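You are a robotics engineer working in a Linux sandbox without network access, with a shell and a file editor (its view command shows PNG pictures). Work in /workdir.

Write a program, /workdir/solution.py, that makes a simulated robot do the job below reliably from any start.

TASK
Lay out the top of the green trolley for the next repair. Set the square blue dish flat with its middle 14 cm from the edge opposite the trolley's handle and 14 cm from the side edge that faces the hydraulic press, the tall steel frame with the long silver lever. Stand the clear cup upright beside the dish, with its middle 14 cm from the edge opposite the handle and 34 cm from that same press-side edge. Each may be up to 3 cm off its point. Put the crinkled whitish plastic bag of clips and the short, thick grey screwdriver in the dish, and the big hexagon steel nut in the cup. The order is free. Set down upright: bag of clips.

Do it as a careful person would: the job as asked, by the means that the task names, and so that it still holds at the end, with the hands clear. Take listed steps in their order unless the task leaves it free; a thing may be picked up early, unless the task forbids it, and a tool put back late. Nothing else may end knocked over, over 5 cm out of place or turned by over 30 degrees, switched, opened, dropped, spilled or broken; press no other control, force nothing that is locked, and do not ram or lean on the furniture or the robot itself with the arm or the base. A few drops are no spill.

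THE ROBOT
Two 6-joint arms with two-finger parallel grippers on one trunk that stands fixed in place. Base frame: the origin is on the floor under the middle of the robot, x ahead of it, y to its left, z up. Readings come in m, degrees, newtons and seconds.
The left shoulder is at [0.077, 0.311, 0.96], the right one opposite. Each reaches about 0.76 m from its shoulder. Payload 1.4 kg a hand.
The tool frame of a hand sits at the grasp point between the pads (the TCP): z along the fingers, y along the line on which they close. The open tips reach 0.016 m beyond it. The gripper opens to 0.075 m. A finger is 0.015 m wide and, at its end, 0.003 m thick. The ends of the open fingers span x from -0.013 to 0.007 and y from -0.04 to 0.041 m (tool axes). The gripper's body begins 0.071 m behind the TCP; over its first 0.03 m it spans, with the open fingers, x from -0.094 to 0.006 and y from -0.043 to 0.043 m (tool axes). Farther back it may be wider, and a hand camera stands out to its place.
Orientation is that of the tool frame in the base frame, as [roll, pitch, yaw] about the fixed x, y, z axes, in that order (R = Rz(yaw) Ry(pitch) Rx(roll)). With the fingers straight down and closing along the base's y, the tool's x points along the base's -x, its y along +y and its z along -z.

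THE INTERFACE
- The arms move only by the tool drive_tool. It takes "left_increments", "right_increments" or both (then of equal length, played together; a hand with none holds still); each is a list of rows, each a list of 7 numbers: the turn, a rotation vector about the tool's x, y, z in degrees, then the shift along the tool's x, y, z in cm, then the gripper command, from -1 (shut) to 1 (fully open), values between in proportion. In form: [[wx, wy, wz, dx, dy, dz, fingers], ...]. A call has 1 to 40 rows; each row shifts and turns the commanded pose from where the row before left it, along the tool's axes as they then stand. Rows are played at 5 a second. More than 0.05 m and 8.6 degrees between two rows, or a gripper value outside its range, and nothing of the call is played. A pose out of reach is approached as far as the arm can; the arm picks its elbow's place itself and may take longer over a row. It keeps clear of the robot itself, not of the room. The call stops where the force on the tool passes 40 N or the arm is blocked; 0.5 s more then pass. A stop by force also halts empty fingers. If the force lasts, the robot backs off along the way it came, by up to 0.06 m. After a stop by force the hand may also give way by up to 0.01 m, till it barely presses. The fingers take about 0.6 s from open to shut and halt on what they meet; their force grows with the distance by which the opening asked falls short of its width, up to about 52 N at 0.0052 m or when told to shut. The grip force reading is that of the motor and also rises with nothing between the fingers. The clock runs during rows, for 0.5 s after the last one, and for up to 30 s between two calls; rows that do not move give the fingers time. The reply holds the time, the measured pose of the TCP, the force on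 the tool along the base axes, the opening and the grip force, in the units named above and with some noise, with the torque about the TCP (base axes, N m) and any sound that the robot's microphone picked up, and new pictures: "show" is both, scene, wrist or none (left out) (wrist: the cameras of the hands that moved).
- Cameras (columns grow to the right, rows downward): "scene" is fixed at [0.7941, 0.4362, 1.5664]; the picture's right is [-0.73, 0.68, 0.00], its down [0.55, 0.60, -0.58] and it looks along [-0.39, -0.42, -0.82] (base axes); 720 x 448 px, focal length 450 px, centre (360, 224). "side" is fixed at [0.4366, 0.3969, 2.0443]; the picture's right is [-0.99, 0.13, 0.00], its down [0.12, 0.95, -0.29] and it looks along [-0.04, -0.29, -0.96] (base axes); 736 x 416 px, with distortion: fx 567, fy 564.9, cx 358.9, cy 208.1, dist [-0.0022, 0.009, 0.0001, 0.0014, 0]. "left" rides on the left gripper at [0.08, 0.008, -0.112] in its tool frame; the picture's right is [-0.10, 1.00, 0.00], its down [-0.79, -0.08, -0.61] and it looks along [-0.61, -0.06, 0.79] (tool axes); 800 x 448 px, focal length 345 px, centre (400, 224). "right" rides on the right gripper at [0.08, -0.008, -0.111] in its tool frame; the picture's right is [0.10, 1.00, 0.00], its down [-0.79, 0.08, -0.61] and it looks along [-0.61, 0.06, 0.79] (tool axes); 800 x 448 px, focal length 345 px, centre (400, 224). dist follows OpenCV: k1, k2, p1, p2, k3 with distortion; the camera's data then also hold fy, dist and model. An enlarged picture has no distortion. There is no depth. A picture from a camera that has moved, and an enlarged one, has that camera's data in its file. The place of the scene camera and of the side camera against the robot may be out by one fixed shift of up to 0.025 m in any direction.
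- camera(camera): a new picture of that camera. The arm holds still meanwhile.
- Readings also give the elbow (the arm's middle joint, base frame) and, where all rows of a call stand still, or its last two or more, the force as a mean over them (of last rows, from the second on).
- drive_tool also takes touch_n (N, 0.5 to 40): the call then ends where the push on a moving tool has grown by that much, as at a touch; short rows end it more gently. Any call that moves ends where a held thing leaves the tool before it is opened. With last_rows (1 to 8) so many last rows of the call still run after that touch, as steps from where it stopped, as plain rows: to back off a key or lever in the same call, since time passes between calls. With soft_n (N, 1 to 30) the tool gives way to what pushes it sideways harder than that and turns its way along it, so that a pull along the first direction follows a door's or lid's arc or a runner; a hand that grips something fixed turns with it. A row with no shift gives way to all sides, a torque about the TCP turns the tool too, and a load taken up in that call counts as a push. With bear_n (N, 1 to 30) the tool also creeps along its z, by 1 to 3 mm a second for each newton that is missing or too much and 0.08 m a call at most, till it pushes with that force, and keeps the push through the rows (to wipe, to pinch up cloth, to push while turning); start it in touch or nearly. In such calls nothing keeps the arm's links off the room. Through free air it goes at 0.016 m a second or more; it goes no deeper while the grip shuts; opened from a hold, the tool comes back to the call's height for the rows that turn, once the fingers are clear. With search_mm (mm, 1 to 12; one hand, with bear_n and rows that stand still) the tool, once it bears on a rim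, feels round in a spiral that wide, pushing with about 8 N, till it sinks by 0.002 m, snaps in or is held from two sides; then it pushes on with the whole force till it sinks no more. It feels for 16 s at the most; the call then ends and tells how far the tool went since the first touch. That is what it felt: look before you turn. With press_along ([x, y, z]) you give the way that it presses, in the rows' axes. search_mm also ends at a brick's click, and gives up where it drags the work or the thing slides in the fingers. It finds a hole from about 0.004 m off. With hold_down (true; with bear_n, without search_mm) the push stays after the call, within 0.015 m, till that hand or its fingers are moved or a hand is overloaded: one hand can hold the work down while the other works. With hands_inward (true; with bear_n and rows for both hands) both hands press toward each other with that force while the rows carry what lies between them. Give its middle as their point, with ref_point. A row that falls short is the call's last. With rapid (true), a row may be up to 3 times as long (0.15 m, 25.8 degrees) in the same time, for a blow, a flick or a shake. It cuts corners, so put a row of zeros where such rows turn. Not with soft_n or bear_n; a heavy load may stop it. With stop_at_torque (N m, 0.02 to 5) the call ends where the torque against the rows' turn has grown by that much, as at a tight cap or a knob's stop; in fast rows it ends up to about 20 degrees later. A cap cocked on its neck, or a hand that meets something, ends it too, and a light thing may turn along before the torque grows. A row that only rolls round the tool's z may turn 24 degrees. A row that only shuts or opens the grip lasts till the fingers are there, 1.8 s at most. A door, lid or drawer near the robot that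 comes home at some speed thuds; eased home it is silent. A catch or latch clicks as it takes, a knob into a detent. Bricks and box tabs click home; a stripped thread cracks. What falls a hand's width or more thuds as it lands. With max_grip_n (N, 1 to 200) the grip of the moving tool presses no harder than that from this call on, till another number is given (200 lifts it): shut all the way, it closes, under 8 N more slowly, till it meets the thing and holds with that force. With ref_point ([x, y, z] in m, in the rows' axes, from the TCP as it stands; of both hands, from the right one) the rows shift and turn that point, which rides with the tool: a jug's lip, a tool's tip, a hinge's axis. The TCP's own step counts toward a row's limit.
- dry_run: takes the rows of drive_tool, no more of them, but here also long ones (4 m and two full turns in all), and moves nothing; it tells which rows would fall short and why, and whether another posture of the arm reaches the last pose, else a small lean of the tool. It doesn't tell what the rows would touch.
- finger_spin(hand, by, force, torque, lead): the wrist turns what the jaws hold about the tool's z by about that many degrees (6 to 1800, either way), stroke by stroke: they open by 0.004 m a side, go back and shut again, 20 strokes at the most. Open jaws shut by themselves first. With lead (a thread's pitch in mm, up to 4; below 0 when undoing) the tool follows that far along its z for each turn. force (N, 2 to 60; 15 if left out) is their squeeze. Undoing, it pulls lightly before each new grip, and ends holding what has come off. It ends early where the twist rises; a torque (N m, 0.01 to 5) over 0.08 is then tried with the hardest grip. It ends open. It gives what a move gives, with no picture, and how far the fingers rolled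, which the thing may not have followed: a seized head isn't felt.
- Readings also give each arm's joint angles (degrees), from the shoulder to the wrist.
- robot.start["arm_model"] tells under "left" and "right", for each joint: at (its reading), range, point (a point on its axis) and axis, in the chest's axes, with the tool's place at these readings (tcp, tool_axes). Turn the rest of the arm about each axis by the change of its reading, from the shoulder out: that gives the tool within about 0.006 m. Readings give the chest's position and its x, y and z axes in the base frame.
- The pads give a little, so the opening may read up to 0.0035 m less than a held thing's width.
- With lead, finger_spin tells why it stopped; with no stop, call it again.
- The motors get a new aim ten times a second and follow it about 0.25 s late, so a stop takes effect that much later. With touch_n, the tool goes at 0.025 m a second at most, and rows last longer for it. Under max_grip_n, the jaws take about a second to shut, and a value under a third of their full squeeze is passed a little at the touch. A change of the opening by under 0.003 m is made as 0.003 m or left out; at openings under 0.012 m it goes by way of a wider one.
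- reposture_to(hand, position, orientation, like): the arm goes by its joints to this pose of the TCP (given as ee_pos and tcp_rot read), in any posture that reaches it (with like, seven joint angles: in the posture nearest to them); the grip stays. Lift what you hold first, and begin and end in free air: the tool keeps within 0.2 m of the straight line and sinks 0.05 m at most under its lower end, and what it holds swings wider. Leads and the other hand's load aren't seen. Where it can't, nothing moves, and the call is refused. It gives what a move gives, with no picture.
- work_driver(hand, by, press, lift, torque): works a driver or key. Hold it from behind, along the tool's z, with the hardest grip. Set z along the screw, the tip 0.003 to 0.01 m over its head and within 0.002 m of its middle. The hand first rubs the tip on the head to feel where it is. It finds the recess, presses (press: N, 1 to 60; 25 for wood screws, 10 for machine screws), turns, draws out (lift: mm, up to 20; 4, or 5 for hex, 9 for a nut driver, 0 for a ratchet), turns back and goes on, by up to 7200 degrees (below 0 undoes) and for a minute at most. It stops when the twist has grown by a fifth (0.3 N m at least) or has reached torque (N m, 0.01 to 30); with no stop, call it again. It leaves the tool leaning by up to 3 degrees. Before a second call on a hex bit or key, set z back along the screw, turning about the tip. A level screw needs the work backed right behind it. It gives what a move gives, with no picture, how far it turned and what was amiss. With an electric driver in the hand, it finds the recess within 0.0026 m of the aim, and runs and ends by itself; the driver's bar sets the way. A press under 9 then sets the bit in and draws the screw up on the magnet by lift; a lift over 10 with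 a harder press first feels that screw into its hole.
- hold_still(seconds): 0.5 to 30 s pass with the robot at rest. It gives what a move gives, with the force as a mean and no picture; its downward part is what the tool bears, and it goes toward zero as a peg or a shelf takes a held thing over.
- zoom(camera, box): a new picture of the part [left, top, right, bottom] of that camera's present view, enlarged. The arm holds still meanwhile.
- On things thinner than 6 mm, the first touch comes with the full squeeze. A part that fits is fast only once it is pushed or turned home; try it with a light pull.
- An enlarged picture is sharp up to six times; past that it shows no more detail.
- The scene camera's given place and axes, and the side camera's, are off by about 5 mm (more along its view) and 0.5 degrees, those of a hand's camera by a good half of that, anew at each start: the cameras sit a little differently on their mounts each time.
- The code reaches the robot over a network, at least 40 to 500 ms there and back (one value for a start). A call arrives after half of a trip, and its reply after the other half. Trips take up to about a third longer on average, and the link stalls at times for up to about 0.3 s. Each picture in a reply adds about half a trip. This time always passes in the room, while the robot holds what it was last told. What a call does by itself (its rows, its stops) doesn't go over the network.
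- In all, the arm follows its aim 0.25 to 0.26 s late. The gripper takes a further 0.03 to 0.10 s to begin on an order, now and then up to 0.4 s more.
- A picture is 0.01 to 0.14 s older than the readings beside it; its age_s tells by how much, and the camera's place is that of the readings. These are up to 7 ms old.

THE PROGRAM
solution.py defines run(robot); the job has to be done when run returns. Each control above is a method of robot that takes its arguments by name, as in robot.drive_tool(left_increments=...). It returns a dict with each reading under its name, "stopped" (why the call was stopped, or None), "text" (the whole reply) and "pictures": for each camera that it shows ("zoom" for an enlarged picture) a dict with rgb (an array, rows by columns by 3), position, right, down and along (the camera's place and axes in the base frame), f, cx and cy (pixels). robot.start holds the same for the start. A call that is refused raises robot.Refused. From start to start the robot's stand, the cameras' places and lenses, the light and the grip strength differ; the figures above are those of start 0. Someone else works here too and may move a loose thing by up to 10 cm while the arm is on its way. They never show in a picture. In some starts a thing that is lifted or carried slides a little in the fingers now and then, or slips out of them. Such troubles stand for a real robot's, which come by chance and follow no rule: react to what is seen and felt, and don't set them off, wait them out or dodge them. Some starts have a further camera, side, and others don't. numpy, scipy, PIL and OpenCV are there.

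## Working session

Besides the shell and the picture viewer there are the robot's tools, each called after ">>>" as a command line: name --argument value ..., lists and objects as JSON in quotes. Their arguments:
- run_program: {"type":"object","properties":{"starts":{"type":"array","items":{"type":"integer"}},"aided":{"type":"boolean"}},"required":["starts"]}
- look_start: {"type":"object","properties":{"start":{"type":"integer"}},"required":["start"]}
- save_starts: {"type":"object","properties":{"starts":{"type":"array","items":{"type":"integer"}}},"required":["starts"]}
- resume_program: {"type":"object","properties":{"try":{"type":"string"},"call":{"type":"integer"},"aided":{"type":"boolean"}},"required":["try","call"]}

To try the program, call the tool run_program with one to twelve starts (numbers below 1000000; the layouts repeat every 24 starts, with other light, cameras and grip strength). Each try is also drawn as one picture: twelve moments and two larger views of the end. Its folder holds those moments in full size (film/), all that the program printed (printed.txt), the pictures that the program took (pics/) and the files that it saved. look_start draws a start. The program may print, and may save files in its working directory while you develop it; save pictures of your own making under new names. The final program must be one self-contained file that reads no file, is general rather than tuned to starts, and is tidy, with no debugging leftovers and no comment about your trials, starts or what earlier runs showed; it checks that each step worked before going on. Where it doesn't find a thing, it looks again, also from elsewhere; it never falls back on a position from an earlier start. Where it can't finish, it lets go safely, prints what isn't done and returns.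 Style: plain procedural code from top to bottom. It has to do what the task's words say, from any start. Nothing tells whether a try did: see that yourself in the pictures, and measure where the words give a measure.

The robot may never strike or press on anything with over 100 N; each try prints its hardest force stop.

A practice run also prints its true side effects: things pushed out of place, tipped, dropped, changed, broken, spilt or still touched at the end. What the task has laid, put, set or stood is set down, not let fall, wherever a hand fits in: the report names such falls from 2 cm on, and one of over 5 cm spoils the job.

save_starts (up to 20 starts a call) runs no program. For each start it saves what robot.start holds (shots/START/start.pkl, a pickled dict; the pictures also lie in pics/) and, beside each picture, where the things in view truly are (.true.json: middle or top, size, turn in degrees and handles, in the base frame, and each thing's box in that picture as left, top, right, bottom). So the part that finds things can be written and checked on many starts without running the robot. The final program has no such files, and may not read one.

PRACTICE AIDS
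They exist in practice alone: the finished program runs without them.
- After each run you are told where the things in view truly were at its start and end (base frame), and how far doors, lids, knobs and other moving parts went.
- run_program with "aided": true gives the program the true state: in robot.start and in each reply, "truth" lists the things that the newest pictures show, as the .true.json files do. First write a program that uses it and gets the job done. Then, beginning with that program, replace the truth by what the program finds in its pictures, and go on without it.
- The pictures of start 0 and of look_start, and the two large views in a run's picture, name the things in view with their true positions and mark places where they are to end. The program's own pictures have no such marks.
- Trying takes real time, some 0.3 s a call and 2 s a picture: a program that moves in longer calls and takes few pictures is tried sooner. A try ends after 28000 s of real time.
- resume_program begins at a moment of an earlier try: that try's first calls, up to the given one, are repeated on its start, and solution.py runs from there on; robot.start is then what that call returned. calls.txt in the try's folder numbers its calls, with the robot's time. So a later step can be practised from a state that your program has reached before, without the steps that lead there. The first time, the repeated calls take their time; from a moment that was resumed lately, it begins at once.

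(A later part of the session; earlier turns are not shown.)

```bash
cd /workdir && cat src/c_shapes.py src/d_find.py
```

```text
# ---------------------------------------------------------------- shapes

def box_ring(x0, x1, y0, y1, z):
    return np.array([[x0, y0, z], [x1, y0, z], [x1, y1, z], [x0, y1, z]])


def round_ring(rx, ry, z, corners=24):
    angles = np.arange(corners) * 2 * np.pi / corners
    return np.c_[rx * np.cos(angles), ry * np.sin(angles), np.full(corners, z)]


def rod(stations, height):
    """Rings along x, from (x, radius) pairs, about an axis at this height."""
    return np.array([round_ring(r, r, x, 12)[:, [2, 0, 1]] + height * UP for x, r in stations])


def skin(rings, step):
    """Points about one step apart on the surface that joins a stack of rings."""
    points = []
    for low, high in zip(rings[:-1], rings[1:]):
        for ring in np.linspace(low, high, 2 + int(np.linalg.norm(high - low, axis=1).max() / step)):
            for a, b in zip(ring, np.roll(ring, -1, 0)):
                points.append(np.linspace(a, b, 1 + int(np.linalg.norm(b - a) / step), endpoint=False))
    return np.vstack(points)


# Each shape is a list of convex parts, each part a stack of rings; z = 0 is what it rests on.
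DISH_HALF, DISH_HEIGHT, DISH_FLOOR = 0.1, 0.025, 0.003
CUP_FOOT, CUP_MOUTH, CUP_HEIGHT = 0.036, 0.042, 0.1
NUT_RADIUS, NUT_HEIGHT = 0.0165, 0.027
SHAPES = {
    "dish": [np.array([box_ring(-0.099, 0.099, -0.099, 0.099, z) for z in (0, DISH_HEIGHT)])],
    "cup": [np.array([round_ring(CUP_FOOT, CUP_FOOT, 0), round_ring(CUP_MOUTH, CUP_MOUTH, CUP_HEIGHT)])],
    "bag": [np.array([round_ring(*ring) for ring in (
        (0.061, 0.021, 0), (0.067, 0.0255, 0.02), (0.068, 0.0265, 0.045), (0.064, 0.025, 0.07),
        (0.052, 0.02, 0.088), (0.022, 0.012, 0.102), (0.02, 0.001, 0.103))])],
    "screwdriver": [rod([(-0.0725, 0.014), (-0.064, 0.0205), (-0.012, 0.0205), (0.028, 0.016), (0.0325, 0.01)], 0.018),
                    rod([(0.0325, 0.0025), (0.0725, 0.0025)], 0.018)],
    "nut": [np.array([round_ring(r, r, z, 6) for r, z in
                      ((NUT_RADIUS, 0), (NUT_RADIUS, NUT_HEIGHT), (0.008, NUT_HEIGHT))])],
    "carton": [np.array([box_ring(-0.065, 0.065, -0.031, 0.031, z) for z in (0, 0.09)])],
}
SKINS = {name: np.vstack([skin(part, 0.002) for part in parts]) for name, parts in SHAPES.items()}
SYMMETRY = {"dish": 90, "cup": 1e-6, "bag": 180, "screwdriver": 360, "nut": 60, "carton": 180}


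def hand_parts(gap):
    """The fingers, the body, the wrist and the camera on its stalk, in the tool frame."""
    sections = [(0.016, -0.007, 0, 0.003), (-0.011, -0.030, 0, 0.008), (-0.034, -0.049, 0.001, 0.017),
                (-0.047, -0.067, 0.002, 0.024), (-0.058, -0.094, 0.003, 0.031), (-0.072, -0.094, 0.003, 0.031)]
    fingers = [np.array([box_ring(back, 0.007, side * (gap / 2 + inner), side * (gap / 2 + outer), z)
                         for z, back, inner, outer in sections]) for side in (-1, 1)]
    body = np.array([box_ring(-0.094, 0.007, -0.044, 0.044, z) for z in (-0.063, -0.095)])
    wrist = np.array([round_ring(r, r, z, 12) - [0.044, 0, 0] for r, z in ((0.033, -0.095), (0.045, -0.25))])
    camera = rod([(-0.01, 0.008), (0.065, 0.008), (0.07, 0.022), (0.102, 0.022)], -0.124)
    return fingers + [body, wrist, camera]


# ---------------------------------------------------------------- finding the things

def silhouette(view, parts, grow=0):
    """Mask of what these convex point sets cover in the view."""
    mask = np.zeros(view["light"].shape, np.uint8)
    for points in parts:
        pixels = project(view, points.reshape(-1, 3))
        pixels = pixels[pixels[:, 0] > -1e4]
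        if len(pixels) > 2:
            cv2.fillConvexPoly(mask, cv2.convexHull(np.int32(np.clip(pixels, -9e3, 9e3).round())), 1)
    return cv2.dilate(mask, np.ones((2 * grow + 1,) * 2)) > 0


def thing_parts(thing):
    return [placed(part.reshape(-1, 3), thing["place"]) for part in SHAPES[thing["shape"]]]


def walls(half_x, half_y, height, place):
    foot = placed(box_ring(-half_x, half_x, -half_y, half_y, 0), place)
    return [np.array([a, b, a + height * UP, b + height * UP]) for a, b in zip(foot, np.roll(foot, 1, 0))]


def add_colours(view, robot_parts):
    """Adds to a placed view how blue, yellow and pale its pixels are, and where the robot hides the top."""
    def ramp(value, width):
        return np.clip(0.5 + value / width, 0, 1)

    _, g_b, light = view["paint"]
    view["blue"] = ramp(view["g_r"] - view["g_b"] - 0.4, 0.3)
    view["yellow"] = ramp(view["g_b"] - 1.0, 0.4)
    view["lit"] = ramp(view["light"] - light + 1.15, 0.3)
    view["pale"] = ramp(0.68 * g_b - view["g_b"], 0.4 * g_b) * (1 - view["blue"])
    view["hidden"] = silhouette(view, robot_parts, 4)
    inside = [box_ring(-TOP_HALF[0], TOP_HALF[0], -TOP_HALF[1], TOP_HALF[1], z) for z in (0, RIM_HEIGHT)]
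    cells = np.vstack([skin(np.array(inside), 0.02), grid(*(np.linspace(-h, h, 20) for h in TOP_HALF), [0])])
    view["over top"] = silhouette(view, [cells])
    return view


def evidence(view, name, others):
    """Per pixel, from 1 (the colour of this thing) through 0 (no telling) to -1 (bare background)."""
    rim = silhouette(view, walls(*TOP_HALF, RIM_HEIGHT, [0, 0, 0, 0]))
    if name == "dish":
        says = view["blue"] * view["over top"] - (1 - view["blue"]) * (1 - view["pale"]) * (1 - view["yellow"]) * ~rim
    elif name == "carton":
        says = view["yellow"] - (1 - view["yellow"]) * (1 - view["pale"]) * view["lit"] * ~rim
    else:
        if "dish" in others:
            rim |= silhouette(view, walls(DISH_HALF, DISH_HALF, DISH_HEIGHT, others["dish"]["place"]))
        says = (view["pale"] * view["lit"] - (1 - view["pale"]) * (1 - view["yellow"]) * ~rim) * view["over top"]
        known = [part for other, thing in others.items() if other != "dish" for part in thing_parts(thing)]
        says = np.where(silhouette(view, known, 2), np.minimum(says, 0), says)
    return np.float32(says * ~view["hidden"])


def outline(view, shape, place):
    """Points of a shape that make its outline in the view, and the way outward at each (pixels a metre)."""
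    points, outward = [np.zeros((0, 3))], [np.zeros((0, 2))]
    for part in SHAPES[shape]:
        corners = part.reshape(-1, 3)
        pixels = project(view, placed(corners, place))
        if (pixels[:, 0] <= -1e4).any():
            continue
        hull = cv2.convexHull(np.float32(pixels), returnPoints=False).ravel()
        scale = view["f"] / ((place[:3] - view["p"]) @ view["R"][:, 2])
        lengths = np.r_[0, np.linalg.norm(pixels[np.roll(hull, -1)] - pixels[hull], axis=1).cumsum()]
        stops = np.linspace(0, lengths[-1], int(np.clip(lengths[-1] / (0.004 * scale), 8, 120)), endpoint=False)
        k = np.searchsorted(lengths, stops, "right") - 1
        a, b = hull[k], np.roll(hull, -1)[k]
        share = ((stops - lengths[k]) / np.diff(lengths)[k])[:, None]
        points.append(corners[a] * (1 - share) + corners[b] * share)
        outward.append((pixels[b] - pixels[a])[:, ::-1] * [1, -1] / np.diff(lengths)[k, None] * scale)
    return np.vstack(points), np.vstack(outward)


def cup_mouth(view, places):
    """How well a thin bright ring, the cup's mouth, shows at each place."""
    step = max(0.003, 2.2 * np.linalg.norm(view["p"] - places[0, :3]) / view["f"])
    inner, on, outer = (project(view, placed(round_ring(r, r, CUP_HEIGHT, 36), places))
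                        for r in CUP_MOUTH - 0.001 + np.array([-step, 0, step]))
    shine = view["light"] - view["g_b"]
    ridge = sample(shine, on) - np.maximum(sample(shine, inner), sample(shine, outer))
    return (np.clip(ridge / 0.15, -0.3, 1) * sample(~view["hidden"], on)).mean(-1)


def nut_face(view, places, says):
    """How well a bright ring round a dark hole, the nut's upper face, shows at each place."""
    hole, face, off = (project(view, placed(round_ring(r, r, NUT_HEIGHT, 6), places))
                       for r in (0.0035, 0.0135, 0.02))
    flats = project(view, placed(round_ring(0.0115, 0.0115, NUT_HEIGHT, 12)[1::2], places))
    beyond = project(view, placed(round_ring(0.017, 0.017, NUT_HEIGHT, 12)[1::2], places))
    ring = np.concatenate([face, flats], -2)
    depth = sample(view["light"], ring) - sample(view["light"], hole).mean(-1, keepdims=True)
    bright = sample(says, ring)
    edge = bright.mean(-1) - sample(says, np.concatenate([off, beyond], -2)).mean(-1)
    return (np.clip(depth / 1.2, 0, 1) * np.maximum(bright, 0)).mean(-1) + 0.15 * edge


def rest_height(places, others):
    """The height of what lies under each place: the top's floor or the dish's."""
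    if "dish" not in others:
        return np.zeros(len(places))
    dish = others["dish"]["place"]
    return DISH_FLOOR * (np.abs((places[:, :2] - dish[:2]) @ yawed(dish[3])[:2, :2]).max(1) < DISH_HALF)


def fit_thing(views, name, shape, others, earlier):
    """The place where a shape best matches the views, with the mark that each view gives it."""
    says = [evidence(view, name, others) for view in views]
    body = SHAPES[shape][0].reshape(-1, 3)
    middle = (body.min(0) + body.max(0)) / 2
    spots = SKINS[shape][np.random.default_rng(0).choice(len(SKINS[shape]), 60)]
    spots = middle + (spots - middle) * np.linspace(0.6, 1, 60)[:, None]
    step = 0.003 if shape in ("cup", "nut") else 0.01
    headings = [0] if shape in ("cup", "nut") else np.arange(0, SYMMETRY[shape], 15)
    cells = grid(*(np.arange(-half + 0.01, half, step) for half in TOP_HALF))
    if earlier is not None and earlier["seen"]:
        cells = cells[np.linalg.norm(cells - earlier["place"][:2], axis=1) < 0.14]

    def full(trials):
        return np.c_[trials[:, :2], rest_height(trials, others), trials[:, 2]]

    def rough(trials):
        places = full(trials)
        if shape == "nut":
            return sum(nut_face(view, places, image) for view, image in zip(views, says))
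        points = placed(spots, places)
        return sum(sample(image, project(view, points)).mean(-1)
                   + (2 * cup_mouth(view, places) if shape == "cup" else 0) for view, image in zip(views, says))

    def close(trials, outlines, reaches):
        places, marks = full(trials), np.zeros((len(views), len(trials)))
        for k, (view, image, (points, outward)) in enumerate(zip(views, says, outlines)):
            if shape == "nut":
                marks[k] = nut_face(view, places, image)
            elif len(points):
                pixels = project(view, placed(points, places))
                edge = np.mean([sample(image, pixels - r * outward) - sample(image, pixels + r * outward)
                                for r in reaches], (0, 2)) / 2
                marks[k] = 0.5 * edge + cup_mouth(view, places) if shape == "cup" else edge
        return marks

    trials = np.vstack([np.c_[cells, np.full(len(cells), heading)] for heading in headings])
    values = np.concatenate([rough(chunk) for chunk in np.array_split(trials, 1 + len(trials) // 5000)])
    starts = [trials[values.argmax()]]
    if shape == "screwdriver":
        starts.append(starts[0] + [*(yawed(starts[0][2])[:2, 0] * -0.04), 180])
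    if earlier is not None:
        starts.append(earlier["place"][[0, 1, 3]])
    weights = np.array([1 / np.sqrt(np.linalg.norm(view["p"] - [*starts[-1][:2], 0.04])) for view in views])
    fits = []
    for best in starts:
        for reaches, spread in (((0.002, 0.005, 0.01), step * 0.6), ((0.0015, 0.003), 0.002)):
            outlines = [outline(view, shape, full(best[None])[0]) for view in views]
            swing = {"nut": 20, "cup": 0}.get(shape, spread * 1200)
            best, value = climb(lambda t: weights @ close(t, outlines, reaches), best, [spread, spread, swing], 7, 80)
        fits.append((value, best, close(best[None], outlines, reaches)[:, 0]))
    _, best, marks = max(fits, key=lambda fit: fit[0])
    return {"shape": shape, "place": full(best[None])[0], "marks": marks}


def find_lever(views):
    """The two ends of the press's silver lever beside the top, and how clearly it shows."""
    def ends(trials):
        return np.stack([np.c_[np.full(len(trials), x), trials[:, k:k + 2]] for x, k in ((-0.2, 0), (0.3, 2))], 1)

    def band(trials):
        points = np.moveaxis(np.linspace(*np.moveaxis(ends(trials), 1, 0), 30), 0, 1)
        total = 0
        for view, image in zip(views, steel):
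            across = np.cross(points - view["p"], points[:, -1:] - points[:, :1])
            across /= np.linalg.norm(across, axis=-1, keepdims=True)
            left, on_left, on_right, right = (sample(image, project(view, points + k * across))
                                              for k in (-0.02, -0.005, 0.005, 0.02))
            total = total + ((on_left + on_right) / 2 - np.maximum(left, right)).mean(-1)
        return total

    steel = [np.float32((np.abs(view["paint"][1] - 0.385 - view["g_b"]) < 0.055)
                        & (np.abs(view["paint"][0] - 0.115 - view["g_r"]) < 0.07)
                        & (view["light"] > view["paint"][2] - 0.6)) for view in views]
    outs, heights = np.arange(0.28, 0.46, 0.012), np.arange(0.04, 0.3, 0.025)
    trials = np.vstack([grid(side * outs, heights, side * outs, heights) for side in (-1, 1)])
    trials = trials[np.abs(trials[:, 0] - trials[:, 2]) < 0.05]
    best, clarity = climb(band, trials[band(trials).argmax()], [0.006, 0.012, 0.006, 0.012])
    return ends(best[None])[0], clarity


def fit_fingers(view, gap):
    """How far the fingertips lie from where a hand camera (told in the tool frame) expects them, or None."""
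    corners = np.array([[0.007, 0.0065, -0.0065], [0.007, 0.0028, 0.013], [0.007, 0, 0.013],
                        [-0.0065, 0, 0.013], [-0.019, 0, -0.0015]]) + [0, gap / 2, 0]
    counts = (14, 5, 10, 8)
    edge = np.vstack([np.linspace(a, b, n) for a, b, n in zip(corners, corners[1:], counts)])
    points = np.vstack([edge * [1, side, 1] for side in (-1, 1)])
    along = np.vstack([side * np.diff(project(view, corners * [1, side, 1]), axis=0).repeat(counts, 0)
                       for side in (-1, 1)])
    outward = along[:, ::-1] * [-1, 1] / np.linalg.norm(along, axis=1, keepdims=True)
    shade = np.sqrt(view["rgb"][..., 1])

    def contrast(shifts, reach):
        pixels = project(view, points + shifts[:, None])
        steps = np.tanh((sample(shade, pixels + reach * outward) - sample(shade, pixels - reach * outward)) / 5)
        return steps.reshape(len(shifts), 2, -1).mean(2)

    trials = grid(*[np.arange(-0.009, 0.0091, 0.001)] * 3)
    shift, _ = climb(lambda t: contrast(t, 1.2).mean(1), trials[contrast(trials, 2.5).mean(1).argmax()], [0.001] * 3)
    return shift if contrast(shift[None], 1.2).min() > 0.55 and np.abs(shift).max() < 0.012 else None
```

```bash
cd /workdir && cat src/e_arms.py src/f_look.py
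```

```text
# ---------------------------------------------------------------- the arms

JOINTS = [0, 1, 3, 4, 5, 6]
FRICTION = np.array([0.2, 0.6, 0.45, 0.35, 0.35, 0.35])   # degrees by which each joint trails its aim
FINGERS_DOWN = np.diag([-1.0, 1.0, -1.0])
FULL_GAP = 0.075


def make_arm(start, side, base):
    """An arm with its chain of joints told in the trolley frame; base is the base frame's pose there."""
    model = start["arm_model"][side]
    chest = base @ frame(start["chest position"], np.transpose(start["chest axes"]))
    axes = np.array(model["axis"])[JOINTS] @ chest[:3, :3].T
    chain = {"at": np.array(model["at"])[JOINTS], "range": np.array(model["range"])[JOINTS].T + [[1.5], [-1.5]],
             "axis": axes / np.linalg.norm(axes, axis=1, keepdims=True),
             "point": posed(np.array(model["point"])[JOINTS], chest),
             "tool": chest @ frame(model["tcp"], turn(turn_of(np.transpose(model["tool_axes"]))))}
    arm = {"side": side, "told": chain, "true": chain, "chest": chest[:3, :3], "fingers": 1.0,
           "sightings": [], "tip shifts": []}
    read(arm, start)
    arm["aim"] = arm["angles"]
    outward = 1 if side == "left" else -1
    arm["rest"] = chest @ frame([0.25, 0.38 * outward, 0.055], FINGERS_DOWN)
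    return arm


def read(arm, reply):
    arm["angles"] = np.array(reply[arm["side"] + "_joint angles"])[JOINTS]
    arm["gap"] = reply[arm["side"] + "_finger_gap"]


def forward(chain, angles):
    """The tool's pose, its change for a degree of each joint, and the joints' places."""
    link, axes, points = frame(np.zeros(angles.shape[:-1] + (3,)), np.eye(3)), [], []
    for k, (axis, point) in enumerate(zip(chain["axis"], chain["point"])):
        axes.append(link[..., :3, :3] @ axis)
        points.append(link[..., :3, :3] @ point + link[..., :3, 3])
        swing = turn(np.multiply.outer(angles[..., k] - chain["at"][k], axis))
        link = link @ frame(point - swing @ point, swing)
    tool, axes, points = link @ chain["tool"], np.stack(axes, -2), np.stack(points, -2)
    rates = np.concatenate([np.radians(np.cross(axes, tool[..., None, :3, 3] - points)), axes], -1)
    return tool, np.swapaxes(rates, -1, -2), points


def inverse(chain, goal, angles, rounds=22):
    """The joint angles within range that come nearest to a pose (or each of a stack), and by what they miss it."""
    weights, (low, high) = np.repeat([1, 0.0018], 3), chain["range"]
    angles = np.broadcast_to(angles, goal.shape[:-2] + (6,))
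    for _ in range(rounds):
        tool, rates, _ = forward(chain, angles)
        miss, rates = pose_gap(tool, goal) * weights, rates * weights[:, None]
        pull = (miss[..., None, :] @ rates)[..., 0, :]
        free = ~((angles <= low) & (pull < 0) | (angles >= high) & (pull > 0))
        rates = rates * free[..., None, :]
        step = np.linalg.solve(np.swapaxes(rates, -1, -2) @ rates + 2e-8 * np.eye(6), (pull * free)[..., None])[..., 0]
        angles = np.clip(angles + step / np.maximum(1, np.abs(step).max(-1, keepdims=True) / 20), low, high)
        if np.abs(step).max() < 0.01:
            break
    return angles, np.linalg.norm(miss, axis=-1)


def reach_margin(arm, poses):
    """Degrees that the joints have left at each pose; below zero where it is out of reach."""
    chain = arm["true"]
    angles, miss = inverse(chain, poses, chain["at"] * [0, 1, 1, 1, 1, 0])
    return np.where(miss < 0.001, np.minimum(angles - chain["range"][0], chain["range"][1] - angles).min(-1), -1)


def hand_pose(arm):
    return forward(arm["true"], arm["angles"])[0]


def attitude(arm, pose):
    """Heading, lean and roll of the hand against the chest."""
    return Rotation.from_matrix(arm["chest"].T @ pose[:3, :3] @ FINGERS_DOWN).as_euler("ZYX", degrees=True)


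def between(arm, start, end, shares):
    """Poses on the straight way between two, turning the way round that the wrist allows."""
    shares = np.asarray(shares)[:, None]
    angles = (1 - shares) * attitude(arm, start) + shares * attitude(arm, end)
    axes = arm["chest"] @ Rotation.from_euler("ZYX", angles, degrees=True).as_matrix() @ FINGERS_DOWN
    return frame((1 - shares) * start[:3, 3] + shares * end[:3, 3], axes)


def calibrate(arms):
    """Corrects the arms' chains by the poses at which their cameras have truly been seen to be."""
    doubt = np.r_[[0.015] * 3, np.tile(np.repeat([2.5, 0.003, 1.0], [6, 3, 3]), len(arms))]
    noise = np.repeat([0.0015, 0.3], 3)
    rows, sides = [np.diag(1 / doubt)], [np.zeros(len(doubt))]
    for k, arm in enumerate(arms):
        for angles, camera in arm["sightings"]:
            tool, rates, _ = forward(arm["told"], angles)
            row = np.zeros((6, len(doubt)))
            row[:3, :3] = np.eye(3)
            row[:, 3 + 12 * k:15 + 12 * k] = np.hstack([rates, np.kron(np.eye(2), tool[:3, :3])])
            rows.append(row / noise[:, None])
            sides.append(pose_gap(tool, camera @ np.linalg.inv(camera_mount(arm))) / noise)
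    errors = np.linalg.lstsq(np.vstack(rows), np.concatenate(sides), rcond=None)[0]
    for k, arm in enumerate(arms):
        told, shift, own = arm["told"], errors[:3], errors[3 + 12 * k:15 + 12 * k]
        true = {**told, "at": told["at"] - own[:6], "point": told["point"] + shift,
                "tool": frame(shift, np.eye(3)) @ told["tool"] @ frame(own[6:9], turn(own[9:]))}
        for angles, camera in arm["sightings"][-1:]:
            seen = camera @ np.linalg.inv(camera_mount(arm))
            true["tool"] = true["tool"] @ np.linalg.inv(forward(true, angles)[0]) @ seen
        arm["true"] = true


def camera_mount(arm):
    """The pose of the hand's camera against its fingers."""
    shift = np.median(arm["tip shifts"], 0) if arm["tip shifts"] else np.zeros(3)
    return frame(-shift, np.eye(3)) @ arm["mount"]


def arm_parts(arm):
    """Convex point sets that cover the links and the hand."""
    tool, _, points = forward(arm["true"], arm["angles"])
    ball = grid(*[[-1, -0.3, 0.3, 1]] * 3)
    ball *= 0.06 / np.linalg.norm(ball, axis=1, keepdims=True)
    links = [np.vstack([a + ball, b + ball]) for a, b in zip(points[1:4], points[2:5])]
    return [posed(part.reshape(-1, 3), tool) for part in hand_parts(arm["gap"])] + links


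def play(robot, arm, aims, **options):
    """Plays joint aims as rows of the tool; returns the last reply."""
    for first in range(0, len(aims), 40):
        poses = forward(arm["told"], np.vstack([arm["aim"], aims[first:first + 40]]))[0]
        steps = np.linalg.inv(poses[:-1]) @ poses[1:]
        rows = np.c_[turn_of(steps[:, :3, :3]), 100 * steps[:, :3, 3], np.full(len(steps), arm["fingers"])]
        reply = robot.drive_tool(**{arm["side"] + "_increments": rows.tolist()}, **options)
        read(arm, reply)
        arm["aim"] = aims[first:first + 40][-1]
        if reply["stopped"] or np.abs(arm["aim"] - arm["angles"]).max() > 6:
            arm["aim"] = arm["angles"]
            break
    return reply


def drive(robot, arm, poses, stride=0.026):
    """Takes the hand through poses, aiming ahead by what each joint's friction holds back; False if stopped."""
    way = [hand_pose(arm)]
    for pose in poses:
        swing = np.abs(attitude(arm, pose) - attitude(arm, way[-1])).sum()
        count = int(max(np.linalg.norm(pose_gap(way[-1], pose)[:3]) / stride, swing / min(4.5, 250 * stride))) + 2
        shares = np.arange(1, count + 1) / count
        way += list(between(arm, way[-1], pose, shares * shares * (3 - 2 * shares)))
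    angles, aims = arm["angles"], [arm["aim"]]
    lead = np.clip(arm["aim"] - angles, -FRICTION - 0.8, FRICTION + 0.8)
    for pose in way[1:]:
        step = inverse(arm["true"], pose, angles)[0] - angles
        angles = angles + step
        lead = np.clip(lead + 3 * step, np.minimum(lead, -FRICTION), np.maximum(lead, FRICTION))
        row = pose_gap(*forward(arm["told"], np.array([aims[-1], angles + lead]))[0])
        pieces = 1 + int(max(np.linalg.norm(row[:3]) / 0.046, np.linalg.norm(row[3:]) / 8))
        aims += list(np.linspace(aims[-1], angles + lead, pieces + 1)[1:])
    return not play(robot, arm, np.array(aims[1:]))["stopped"]


def settle(robot, arm, pose, within=0.002):
    """Corrects the hand's pose till it is this near; False if it stays well off."""
    for _ in range(4):
        miss = pose_gap(hand_pose(arm), pose)
        if np.linalg.norm(miss[:3]) < within and np.linalg.norm(miss[3:]) < 1.5:
            break
        if not drive(robot, arm, [pose], 0.008):
            return False
    return np.linalg.norm(pose_gap(hand_pose(arm), pose)[:3]) < within + 0.005


def set_fingers(robot, arm, gap, **options):
    arm["fingers"] = 2 * gap / FULL_GAP - 1
    return play(robot, arm, np.array([arm["aim"]] * 3), **options)


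# ---------------------------------------------------------------- looking

NAMES = ("dish", "carton", "cup", "nut", "bag", "screwdriver")
LEAST_MARK = {"dish": 0.15, "carton": 0.15, "cup": 0.45, "nut": 0.7, "bag": 0.25, "screwdriver": 0.3}


class GivingUp(Exception):
    pass


def zoom_box(view):
    """The part of a fixed camera's picture that holds the top and what stands on it."""
    corners = project(view, grid([-0.28, 0.28], [-0.3, 0.3], [0, 0.08]))
    height, width = view["light"].shape
    return np.clip(np.r_[corners.min(0), corners.max(0)], 0, [width, height] * 2).astype(int).tolist()


def set_up(robot):
    """Finds the trolley and the press, maps the top's floor and places the cameras against it."""
    start = robot.start
    wide = {camera: make_view(picture) for camera, picture in start["pictures"].items()}
    fixed = [camera for camera in wide if camera not in ("left", "right")]
    trolley, handle = max((find_trolley(wide[camera]) for camera in fixed), key=lambda found: found[1])
    if handle < 30:
        trolley, handle = max((find_trolley(view) for view in wide.values()), key=lambda found: found[1])
    if handle < 30:
        raise GivingUp("the trolley and its handle aren't in view")
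    base = np.linalg.inv(frame_at(trolley))
    wide = {camera: seen_from(view, base @ camera_pose(view)) for camera, view in wide.items()}
    cells = map_points().shape[:2]
    bench = {"robot": robot, "base": base, "things": {}, "fixed": {}, "lever": [],
             "arms": [make_arm(start, side, base) for side in ("left", "right")],
             "floor": {"pattern": np.zeros(cells, np.float32), "known": np.zeros(cells, bool)}}
    rims = []
    for camera in fixed:
        view = make_view(robot.zoom(camera=camera, box=zoom_box(wide[camera]))["pictures"]["zoom"])
        told = base @ camera_pose(view)
        rims.append((*fit_rim(seen_from(view, told)), camera, told))
    for view, quality, camera, told in sorted(rims, key=lambda rim: -rim[1]):
        if bench["fixed"]:
            view = register(bench["floor"], seen_from(view, told), 0.02, 1.5)
        if view is not None and (bench["fixed"] or quality > 0.12):
            extend_map(bench["floor"], view)
            bench["fixed"][camera] = {"box": zoom_box(wide[camera]), "pose": camera_pose(view)}
            wide[camera] = seen_from(wide[camera], camera_pose(view) @ np.linalg.inv(told) @ camera_pose(wide[camera]))
    if not bench["fixed"]:
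        raise GivingUp("the rim of the trolley's top isn't seen")
    for arm in bench["arms"]:
        arm["mount"] = np.linalg.inv(hand_pose(arm)) @ camera_pose(wide[arm["side"]])
    hands = [place_hand_view(bench, arm, wide[arm["side"]]) for arm in bench["arms"]]
    lever, clarity = find_lever([wide[camera] for camera in bench["fixed"]] + [view for view in hands if view])
    if clarity < 0.2:
        raise GivingUp("the press's lever isn't seen")
    bench["press side"] = np.sign(lever[0, 1])
    lever = lever + np.outer([-0.1, 0.4], lever[1] - lever[0])
    bench["lever"] = [np.vstack([end + round_ring(0.014, 0.014, 0, 8)[:, ::-1] for end in lever])]
    return bench


def place_hand_view(bench, arm, view):
    """Places a hand's picture by the floor's pattern and corrects the arm by it; None where it can't."""
    if arm["gap"] > 0.02 and arm["fingers"] > -1 and len(arm["tip shifts"]) < 5:
        shift = fit_fingers(seen_from(view, arm["mount"]), arm["gap"])
        arm["tip shifts"] += [] if shift is None else [shift]
    view = seen_from(view, hand_pose(arm) @ camera_mount(arm))
    for doubt in ((0.005, 1.5), (0.015, 4)) if arm["sightings"] else ((0.02, 4),):
        registered = register(bench["floor"], view, *doubt)
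        if registered is not None:
            arm["sightings"].append((arm["angles"], camera_pose(registered)))
            calibrate(bench["arms"])
            return registered
    return None


def look(bench, arms, fixed=True):
    """New views, placed and coloured, from the cameras of these hands and from the fixed ones."""
    robot, views = bench["robot"], []
    for arm in arms:
        picture = play(robot, arm, arm["aim"][None], show="wrist")["pictures"][arm["side"]]
        view = place_hand_view(bench, arm, make_view(picture))
        if view is not None:
            other = [part for each in bench["arms"] if each is not arm for part in arm_parts(each)]
            views.append(add_colours(view, arm_parts(arm)[:3] + other + bench["lever"]))
    for camera, known in bench["fixed"].items() if fixed else ():
        view = seen_from(make_view(robot.zoom(camera=camera, box=known["box"])["pictures"]["zoom"]), known["pose"])
        extend_map(bench["floor"], view)
        views.append(add_colours(view, [part for arm in bench["arms"] for part in arm_parts(arm)] + bench["lever"]))
    return views


def locate(bench, views, names):
    """Brings the places of these things up to date; returns those that are no longer where they were."""
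    things, moved = bench["things"], []
    for name in names if views else ():
        earlier = things.get(name)
        found = fit_thing(views, name, name, {key: things[key] for key in things if key != name}, earlier)
        if found["marks"].max() < LEAST_MARK[name]:
            if earlier is not None:
                earlier["seen"] = False
            continue
        if earlier is not None:
            swing = wrapped(found["place"][3] - earlier["place"][3], SYMMETRY[name])
            found["place"][3] = earlier["place"][3] + swing
            if np.linalg.norm(found["place"][:2] - earlier["place"][:2]) > 0.012 or (abs(swing) > 12 and name != "nut"):
                moved.append(name)
        things[name] = {**found, "seen": True}
    return moved
```

```bash
cd /workdir && cat src/g_plan.py src/h_act.py; cat dev/tail.py dev/load.py
```

```text
# ---------------------------------------------------------------- planning

# Where the fingers pinch each thing (in its own frame, closing along y), how wide they open to take it
# and to let it go, the least and most opening at which they hold it, and with what force.
GRIPS = {
    "dish": {"spots": [(x, 0.097, 0.0165) for x in (0, -0.03, 0.03)], "every": 90,
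             "take": 0.03, "free": 0.02, "held": (0.0, 0.012), "force": 40},
    "cup": {"spots": [(0, 0.0405, 0.087)], "every": 15,
            "take": 0.026, "free": 0.024, "held": (0.0, 0.01), "force": 14},
    "bag": {"spots": [(x, 0, 0.058) for x in (0, -0.015, 0.015)], "every": 360,
            "take": FULL_GAP, "free": FULL_GAP, "held": (0.02, 0.062), "force": 14},
    "screwdriver": {"spots": [(x, 0, 0.015) for x in (-0.018, -0.03, -0.005)], "every": 360,
                    "take": 0.058, "free": 0.054, "held": (0.025, 0.047), "force": 25},
    "nut": {"spots": [(0, 0, 0.025)], "every": 60,
            "take": 0.05, "free": 0.035, "held": (0.021, 0.034), "force": 30},
}
PINCH = np.array([0, 0, 0.008])   # in the tool frame
ROOM_HALF, ROOM_CELL, ROOM_LEVEL = 0.4, 0.0025, 0.003
AMPLE = 0.02


def map_room(bench, left_out):
    """For each height, the level distance to the nearest obstacle that reaches up to it."""
    rim = np.array([box_ring(-TOP_HALF[0], TOP_HALF[0], -TOP_HALF[1], TOP_HALF[1], RIM_HEIGHT)] * 2)
    posts = grid(*(np.r_[-half + np.arange(0, 0.022, 0.002), half - np.arange(0, 0.022, 0.002)] for half in TOP_HALF),
                 [RIM_HEIGHT])
    points = [skin(rim, 0.002), posts]
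    for name, thing in bench["things"].items():
        if name not in left_out:
            with_flap = [1, 1, 1.5 if name == "carton" else 1]
            points.append(placed(SKINS[thing["shape"]] * with_flap, thing["place"]))
    points = np.vstack(points)
    places = np.arange(-ROOM_HALF, ROOM_HALF, ROOM_CELL) + ROOM_CELL / 2
    heights = np.zeros((len(places), len(places)))
    np.maximum.at(heights, tuple(((points[:, :2] + ROOM_HALF) / ROOM_CELL).astype(int).T), points[:, 2])
    heights[places > TOP_HALF[0] + 0.015] = 0.21
    heights[:, places * bench["press side"] > TOP_HALF[1] + 0.035] = 0.22
    levels = []
    for level in np.arange(0, 0.23, ROOM_LEVEL):
        free = np.uint8(heights < max(level - 0.002, 0.005))
        levels.append(cv2.distanceTransform(free, cv2.DIST_L2, 5) - cv2.distanceTransform(1 - free, cv2.DIST_L2, 5))
    return (np.minimum(levels, 200) - 0.5) * ROOM_CELL


def clearance(room, points, poses):
    """The least level distance between these points and any obstacle, at each of a stack of poses."""
    least = []
    for chunk in np.array_split(poses, 1 + len(poses) // 200):
        cells = (posed(points, chunk) + [ROOM_HALF, ROOM_HALF, 0]) / [ROOM_CELL, ROOM_CELL, ROOM_LEVEL]
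        i, j, k = np.moveaxis(np.clip(cells.astype(int), 0, np.roll(room.shape, -1) - 1), -1, 0)
        least.append(room[k, i, j].min(-1))
    return np.concatenate(least)


def hand_points(gap):
    return np.vstack([skin(part, 0.005 if k < 2 else 0.012) for k, part in enumerate(hand_parts(gap))])


def thing_points(shape):
    """Points on a thing's sides and sole."""
    parts = SHAPES[shape]
    soles = [skin(np.array([part[0], part[0] * 0 + part[0].mean(0)]), 0.012) for part in parts]
    return np.vstack([skin(part, 0.007) for part in parts] + soles)


def holds_on(name):
    """Poses of the hand against a thing in which it can hold it, and how much each is disliked."""
    grip, holds, dislikes = GRIPS[name], [], []
    for (k, spot), around, heading, lean in itertools.product(
            enumerate(grip["spots"]), range(0, 360, grip["every"]), (0, 180), (10, 20, 30, 40)):
        axes = yawed(heading) @ turn([0, -lean, 0]) @ FINGERS_DOWN
        holds.append(frame_at([0, 0, 0, around]) @ frame(spot - axes @ PINCH, axes))
        dislikes.append(0.003 * (k > 0) + 0.00008 * abs(lean - 18))
    return np.array(holds), np.array(dislikes)


def plan_carry(room, arm, name, hold, start, goal):
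    """The lowest roomy way for the hand from above one pose to above another, with its worth; or None."""
    points = np.vstack([hand_points(GRIPS[name]["held"][1]), posed(thing_points(name), np.linalg.inv(hold))])
    floor = max(start[2, 3], goal[2, 3])
    aside = np.cross(UP, goal[:3, 3] - start[:3, 3])
    aside /= np.linalg.norm(aside) + 1e-9
    ways = []
    for lift in (0.012, 0.045, 0.06, 0.12, 0.15):
        first, last = (raised(pose, max(floor - pose[2, 3], lift)) for pose in (start, goal))
        centres = (first + last) @ np.linalg.inv(hold) / 2
        for offset, turned in itertools.product((0, -0.04, 0.04, -0.08, 0.08), (0.5, 0, 1)):
            halfway = between(arm, first, last, [turned])[0] @ np.linalg.inv(hold)
            via = frame(centres[:3, 3] + offset * aside, halfway[:3, :3]) @ hold
            poses = np.vstack([between(arm, a, b, np.linspace(0, 1, 8)) for a, b in ((first, via), (via, last))])
            sagged = raised(poses, -0.01)
            room_left = clearance(room, points, sagged)
            if room_left.min() > 0.002:
                worth = (np.minimum(room_left, AMPLE).mean() + min(room_left.min(), AMPLE)
                         - 0.15 * lift - 0.02 * abs(offset) - 0.001 * (turned != 0.5))
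                ways.append((worth, [first, via, last], poses))
    for worth, way, poses in sorted(ways, key=lambda way: -way[0])[:4]:
        if reach_margin(arm, poses).min() >= 0:
            return worth, way
    return None


def plan_move(bench, name, goals, dislikes, in_hand=None):
    """The best arm, hold, goal and way to bring a thing to one of the goals, or None.

    in_hand is the arm and the hold where the thing has already been taken up."""
    place = bench["things"][name]["place"]
    thing = frame_at(place)
    room = map_room(bench, [name] + contents(bench, name))
    taking, freeing = hand_points(GRIPS[name]["take"]), hand_points(GRIPS[name]["free"])
    goal_room = clearance(room, thing_points(name), frame_at(goals))
    goals, dislikes, goal_room = (each[goal_room > 0.002] for each in (goals, dislikes, goal_room))
    options = []
    for arm in bench["arms"] if in_hand is None else in_hand[:1]:
        holds, hold_dislikes = holds_on(name) if in_hand is None else (in_hand[1][None], np.zeros(1))
        pick_room, pick_reach = np.full(len(holds), AMPLE), np.full(len(holds), 10)
        if in_hand is None:
            pick_room = clearance(room, taking, thing @ holds)
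            pick_reach = reach_margin(arm, raised(thing @ holds, 0.03))
        h, g = np.nonzero(((pick_room > 0.002) & (pick_reach >= 0))[:, None] & np.ones(len(goals), bool))
        if len(h) == 0:
            continue
        puts = frame_at(goals[g]) @ holds[h]
        rooms = np.minimum([pick_room[h], clearance(room, freeing, puts), goal_room[g]], AMPLE)
        reach = np.minimum(pick_reach[h], reach_margin(arm, raised(puts, 0.03)))
        worth = (rooms.min(0) + 0.5 * rooms.sum(0) + 0.0006 * np.minimum(reach, 10) - hold_dislikes[h] - dislikes[g]
                 - (0.0003 if name == "dish" else 0.00003) * np.abs(wrapped(goals[g, 3] - place[3])))
        options += [(worth[k], arm, holds[h[k]], goals[g[k]])
                    for k in np.flatnonzero((rooms.min(0) > 0.002) & (reach >= 0))]
    plans = []
    for worth, arm, hold, goal in sorted(options, key=lambda option: -option[0])[:30]:
        carry = plan_carry(room, arm, name, hold, thing @ hold, frame_at(goal) @ hold)
        if carry is not None:
            plans.append({"worth": worth + carry[0], "arm": arm, "hold": hold, "goal": goal, "way": carry[1]})
        if len(plans) == 4:
            break
    return max(plans, key=lambda plan: plan["worth"], default=None)


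# ---------------------------------------------------------------- the job

HOMES = {"bag": "dish", "screwdriver": "dish", "nut": "cup"}
FROM_PRESS_SIDE = {"dish": 0.14, "cup": 0.34}
FROM_FAR_EDGE = 0.14


def asked_spot(bench, name):
    edge = TOP_HALF + RIM_HALF_WIDTH
    return np.array([FROM_FAR_EDGE - edge[0], bench["press side"] * (edge[1] - FROM_PRESS_SIDE[name])])


def is_in(bench, name, home):
    things = bench["things"]
    if name not in things or home not in things:
        return False
    inverse_home = np.linalg.inv(frame_at(things[home]["place"]))
    if home == "cup":
        return np.linalg.norm(posed(things[name]["place"][None, :3], inverse_home)[0, :2]) < CUP_FOOT
    points = posed(placed(SKINS[things[name]["shape"]], things[name]["place"]), inverse_home)
    return np.abs(points[:, :2]).max() < DISH_HALF + 0.003


def contents(bench, home):
    return [name for name in HOMES if home in FROM_PRESS_SIDE and is_in(bench, name, home)]


def is_done(bench, name):
    if name in HOMES:
        return is_in(bench, name, HOMES[name])
    return name in bench["things"] and np.linalg.norm(bench["things"][name]["place"][:2] - asked_spot(bench, name)) < 0.014


def goals_of(bench, name):
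    """The places at which a thing may end, and how much each is disliked."""
    things = bench["things"]
    if name not in HOMES:
        headings = np.arange(0, 360, 90) if name == "dish" else things[name]["place"][3] + np.arange(0, 360, 15)
        return grid(*asked_spot(bench, name)[:, None], [0], headings), np.zeros(len(headings))
    home = things[HOMES[name]]["place"]
    if name == "nut":
        return grid(*home[:2, None], [0.05], np.arange(0, 360, 15)), np.zeros(24)
    waiting = [other for other in ("bag", "screwdriver") if other != name and not is_done(bench, other)]
    goals = np.array([[*placed(np.array([[0, side * y, DISH_FLOOR]]), home + [0, 0, 0, heading])[0], home[3] + heading]
                      for heading in range(0, 360, 90) for side in (-1, 1)
                      for y in ((0.05,) if waiting else (0.05, 0.044, 0.038, 0.025, 0))])
    dislikes = np.zeros(len(goals))
    for other in waiting:
        dislikes -= 0.25 * np.linalg.norm(goals[:, :2] - things[other]["place"][:2], axis=1)
    return goals, dislikes


# ---------------------------------------------------------------- handling

TRAVEL_HEIGHT = 0.19


def at_height(pose, height):
    return raised(pose, max(0, height - pose[2, 3]))


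def park(bench, arm):
    """Takes the empty hand straight up and back to its place beside the work."""
    pose = hand_pose(arm)
    if np.linalg.norm(pose_gap(pose, arm["rest"])[:3]) < 0.04:
        return
    if pose[2, 3] < TRAVEL_HEIGHT:
        drive(bench["robot"], arm, [raised(pose, 0.035)], 0.008)
        drive(bench["robot"], arm, [at_height(pose, TRAVEL_HEIGHT + 0.01)], 0.02)
    arm["fingers"] = 1.0
    drive(bench["robot"], arm, [arm["rest"]])


def take(bench, name, plan):
    """Comes down on a thing, looking again on the way, and shuts the fingers; returns the hold, or None."""
    robot, things, arm, grip = bench["robot"], bench["things"], plan["arm"], GRIPS[name]

    def grasp():
        return frame_at(things[name]["place"]) @ plan["hold"]

    for other in bench["arms"]:
        if other is not arm:
            park(bench, other)
    if not drive(robot, arm, [at_height(grasp(), TRAVEL_HEIGHT)]):
        return None
    if locate(bench, look(bench, [arm]), NAMES) or not things[name]["seen"] or not arm["sightings"]:
        return None
    arm["fingers"] = 2 * grip["take"] / FULL_GAP - 1
    above = SKINS[things[name]["shape"]][:, 2].max() + things[name]["place"][2] + 0.035
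    if not drive(robot, arm, [at_height(grasp(), above)], 0.015) or locate(bench, look(bench, [arm]), NAMES):
        return None
    if not (settle(robot, arm, at_height(grasp(), above - 0.008)) and drive(robot, arm, [grasp()], 0.006)):
        return None
    if locate(bench, look(bench, [arm], fixed=False), [name]) or not settle(robot, arm, grasp()):
        return None
    set_fingers(robot, arm, 0, max_grip_n=grip["force"])
    if not grip["held"][0] <= arm["gap"] <= grip["held"][1]:
        set_fingers(robot, arm, grip["take"])
        return None
    return np.linalg.inv(frame_at(things[name]["place"])) @ hand_pose(arm)


def ride_along(bench, name, arm, hold):
    """Tells a held thing and its contents at the places to which the hand has brought them."""
    things, pose = bench["things"], hand_pose(arm) @ np.linalg.inv(hold)
    old = things[name]["place"]
    swing = wrapped(np.degrees(np.arctan2(pose[1, 0], pose[0, 0])) - old[3])
    change = frame_at([*pose[:3, 3], old[3] + swing]) @ np.linalg.inv(frame_at(old))
    for each in [name] + contents(bench, name):
        place = things[each]["place"]
        things[each]["place"] = np.r_[posed(place[None, :3], change)[0], place[3] + swing]


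def set_down(robot, arm, pose):
    """Lowers the hand to a pose and on till what it holds is borne; False if nothing bears it."""
    for depth in (0.007, 0.013, 0.019, 0.025):
        if not drive(robot, arm, [raised(pose, -depth)], 0.005):
            return True
        if hand_pose(arm)[2, 3] - pose[2, 3] + depth > 0.005:
            return True
    return False


def bring(bench, name, plan, hold):
    """Carries the held thing to its goal, sets it down and lets go."""
    robot, things, arm, grip = bench["robot"], bench["things"], plan["arm"], GRIPS[name]
    way = [pose @ np.linalg.inv(plan["hold"]) @ hold for pose in plan["way"]]
    held = drive(robot, arm, way[:1], 0.008) and drive(robot, arm, way[1:], 0.018)
    ride_along(bench, name, arm, hold)
    moved = locate(bench, look(bench, [arm]), [each for each in NAMES if each not in [name] + contents(bench, name)])
    goal = frame_at(plan["goal"]) @ hold
    if name == "nut":
        goal = frame_at([*things["cup"]["place"][:2], *plan["goal"][2:]]) @ hold
        settle(robot, arm, raised(goal, 0.055))
        drive(robot, arm, [raised(goal, 0.015)], 0.008)
        settle(robot, arm, raised(goal, 0.012))
        for k in range(0, 22, 3):
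            drive(robot, arm, [raised(goal, -k / 1000)], 0.005)
            look(bench, [arm], fixed=False)
        drive(robot, arm, [raised(goal, -0.01)], 0.005)
    else:
        settle(robot, arm, raised(goal, 0.012), 0.003)
        set_down(robot, arm, goal)
    ride_along(bench, name, arm, hold)
    set_fingers(robot, arm, grip["free"])


def run(robot):
    bench = set_up(robot)
    locate(bench, look(bench, bench["arms"]), NAMES)
    for _ in range(9):
        waiting = [name for name in ("dish", "bag", "screwdriver", "cup", "nut") if not is_done(bench, name)]
        for name in waiting:
            plan = plan_move(bench, name, *goals_of(bench, name))
            if plan is not None:
                break
        else:
            break
        hold = take(bench, name, plan)
        if hold is not None:
            bring(bench, name, plan, hold)
        park(bench, plan["arm"])
        locate(bench, look(bench, [plan["arm"]]), NAMES)
        if name == "nut" and hold is not None:
            break


# ================= development logging
import pickle, time, traceback
np.set_printoptions(precision=3, suppress=True, linewidth=250)
_LOG, _OUT, _B = [], open('trace.txt', 'w'), {}
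_NM = {'dish':'weight tray','cup':'mixing cup','bag':'bag of clips','screwdriver':'stubby screwdriver','nut':'nut','carton':'open carton'}
def _say(*a):
    print('[%d]' % (len(_LOG) - 1), *a, file=_OUT, flush=True)
def _truth(r):
    return {n: t for n in _NM for t in r.get('truth', []) if t['name'] == _NM[n] and 'centre' in t}
def _pack(r):
    r = dict(r)
    r['pictures'] = {c: {**p, 'rgb': cv2.imencode('.png', np.asarray(p['rgb']), [cv2.IMWRITE_PNG_COMPRESSION, 1])[1]} for c, p in (r.get('pictures') or {}).items()}
    return r
class _Spy:
    def __init__(s, robot):
        s.robot, s.start, s.Refused = robot, robot.start, robot.Refused
        _LOG.append(('start', {}, _pack(robot.start)))
        for t in robot.start.get('truth', []):
            if t['name'] == 'tool trolley top tray': _B['c0'] = np.array(t['top'])
        _B['truth'] = _truth(robot.start)
    def __getattr__(s, name):
        def call(**k):
            r = getattr(s.robot, name)(**k)
            _LOG.append((name, k, _pack(r)))
            extra = [l for l in r['text'].split('\n') if not l.startswith(('left', 'right', 'chest', 'clock')) and 'times' not in l and 'stops so far' not in l and 'stopped in' not in l and l.strip()]
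            if r['stopped'] or extra: _say('  !!', name, r['stopped'], extra)
            if r.get('pictures'):
                for n, t in _truth(r).items():
                    o = _B['truth'].get(n)
                    if o is None or np.abs(np.subtract(o['centre'], t['centre'])).max() > 0.0015 or abs(o['tilt'] - t['tilt']) > 1.5 or abs(o['yaw'] - t['yaw']) > 3:
                        _say('     truth', n, np.array(t['centre']) - _B.get('c0', 0), 'yaw', t['yaw'], 'tilt', t['tilt'], 'foot %.3f' % (t['foot_top_z'][0] - 0.725))
                        _B['truth'][n] = t
            return r
        return call
def _wrap(name, after):
    f = globals()[name]
    def g(*a, **k):
        out = f(*a, **k)
        try: after(out, *a, **k)
        except Exception: _say('log error', traceback.format_exc())
        return out
    globals()[name] = g
def _last():
    return [r for n, k, r in _LOG if 'clock' in r][-1]
def _drive(out, robot, arm, poses, *a, **k):
    p = hand_pose(arm); e = -pose_gap(p, poses[-1]); r = _last(); h = arm['side']
    _say('drive', h[0], 't%.0f' % r['clock'], poses[-1][:3, 3], attitude(arm, poses[-1]).round(), 'err', (e[:3] * 1000).round(1), e[3:].round(1), 'F', r[h + '_contact_force'], 'gap', arm['gap'], '' if out else 'STOPPED')
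def _fingers(out, robot, arm, gap, **k):
    _say('fingers', gap, k, '->', arm['gap'], out[arm['side'] + '_grip_force'], hand_pose(arm)[:3, 3])
def _locate(out, bench, views, names):
    _B['bench'] = bench
    parts = []
    for n in names:
        t = bench['things'].get(n)
        if t is None: parts.append(n + ' NONE'); continue
        tr = _B['truth'].get(n)
        where = ((t['place'][:2] + _B['c0'][:2] - tr['centre'][:2]) * 1000).round().astype(int) if tr and 'c0' in _B else t['place'][:2]
        parts.append('%s%s%s%s' % (t['shape'][:3] + t['shape'][len(n):][:4], '' if t['seen'] else '?', str(where).replace(' ', ',').replace(',,', ',').replace('[,', '['), '/'.join('%d' % (100 * m) for m in t['marks'])))
    _say('locate', len(views), *parts, 'MOVED %s' % out if out else '')
def _plan(out, bench, name, *a, **k):
    if out is None: return _say('PLAN', name, None)
    a = out['arm']; pick = frame_at(bench['things'][name]['place']) @ out['hold']; put = frame_at(out['goal']) @ out['hold']
    _say('PLAN', name, bench['things'][name]['place'], a['side'], 'pick', pick[:3, 3], attitude(a, pick)[:2].round(), 'put', put[:3, 3], attitude(a, put)[:2].round(), 'via', out['way'][1][:3, 3])
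_place_hand_view = place_hand_view
def place_hand_view(bench, arm, view):
    before = hand_pose(arm); out = _place_hand_view(bench, arm, view); e = pose_gap(before, hand_pose(arm))
    _say('  hand view', arm['side'][0], None if out is None else (out['matches'], round(float(out['share']), 2)), (e[:3] * 1000).round(1), e[3:].round(1), len(arm['tip shifts']))
    return out
_wrap('drive', _drive); _wrap('set_fingers', _fingers); _wrap('locate', _locate); _wrap('plan_move', _plan)
_run = run
def run(robot):
    t0 = time.time()
    try:
        _run(_Spy(robot))
    except Exception:
        _say(traceback.format_exc()); print(traceback.format_exc()[-600:])
    pickle.dump(_LOG, open('log.pkl', 'wb'))
    print('calls', len(_LOG), 'real %.0f' % (time.time() - t0))
import pickle,time,sys,glob,os,json
PARTS=sorted(glob.glob('/workdir/src/*.py'))
exec(compile(''.join(open(p).read() for p in PARTS),'/workdir/dev/_all.py','exec'))
open('/workdir/dev/_all.py','w').write(''.join(open(p).read() for p in PARTS))
np.set_printoptions(precision=3,suppress=True,linewidth=220)
NM={'dish':'weight tray','cup':'mixing cup','bag':'bag of clips','screwdriver':'stubby screwdriver','nut':'nut','carton':'open carton'}
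def overlay(v,things):
    im=np.zeros((448,800,3),np.uint8); r=v['rgb'].astype(np.uint8).copy(); r[v['hidden']]//=2; im[:r.shape[0],:r.shape[1]]=r
    for n,t in things.items():
        for P in thing_parts(t):
            u=project(v,P)
            if u.min()>-5000: cv2.polylines(im,[cv2.convexHull(np.int32(u*16))],True,(255,0,255) if t.get('seen',1) else (255,0,0),1,cv2.LINE_AA,4)
    return im
def unpack(r):
    r=dict(r); r['pictures']={c:{**p,'rgb':cv2.imdecode(p['rgb'],1)} for c,p in r['pictures'].items()}
    return r
class Replay:
    """gives back logged replies in order"""
    Refused=RuntimeError
    def __init__(s,run):
        s.L=pickle.load(open(f'/workdir/runs/{run}/log.pkl','rb')); s.start=unpack(s.L[0][2]); s.i=0
    def __getattr__(s,name):
        def call(**k):
            s.i+=1; n,kk,r=s.L[s.i]
            assert n==name,(s.i,n,name)
            return unpack(r)
        return call
def views_of(run,upto=10**9):
    """all looks of a run: (call index, views, truth), re-placed with the present code"""
    rb=Replay(run); b=set_up(rb); L=rb.L; out=[]
    while rb.i+1<len(L) and rb.i<upto:
        n,k,r=L[rb.i+1]
        if n=='drive_tool' and not k.get('show'):
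            rb.i+=1
            for a in b['arms']:
                read(a,r); a['aim']=a['angles']
                if a['side']+'_increments' in k: a['fingers']=k[a['side']+'_increments'][-1][-1]
            continue
        j=rb.i+1; arms=[]
        while j<len(L) and L[j][0]=='drive_tool' and L[j][1].get('show'):
            arms+=[a for a in b['arms'] if a['side']+'_increments' in L[j][1]]; j+=1
        V=look(b,arms,j<len(L) and L[j][0]=='zoom')
        yield rb.i,b,V,L[rb.i][2].get('truth',[])
```

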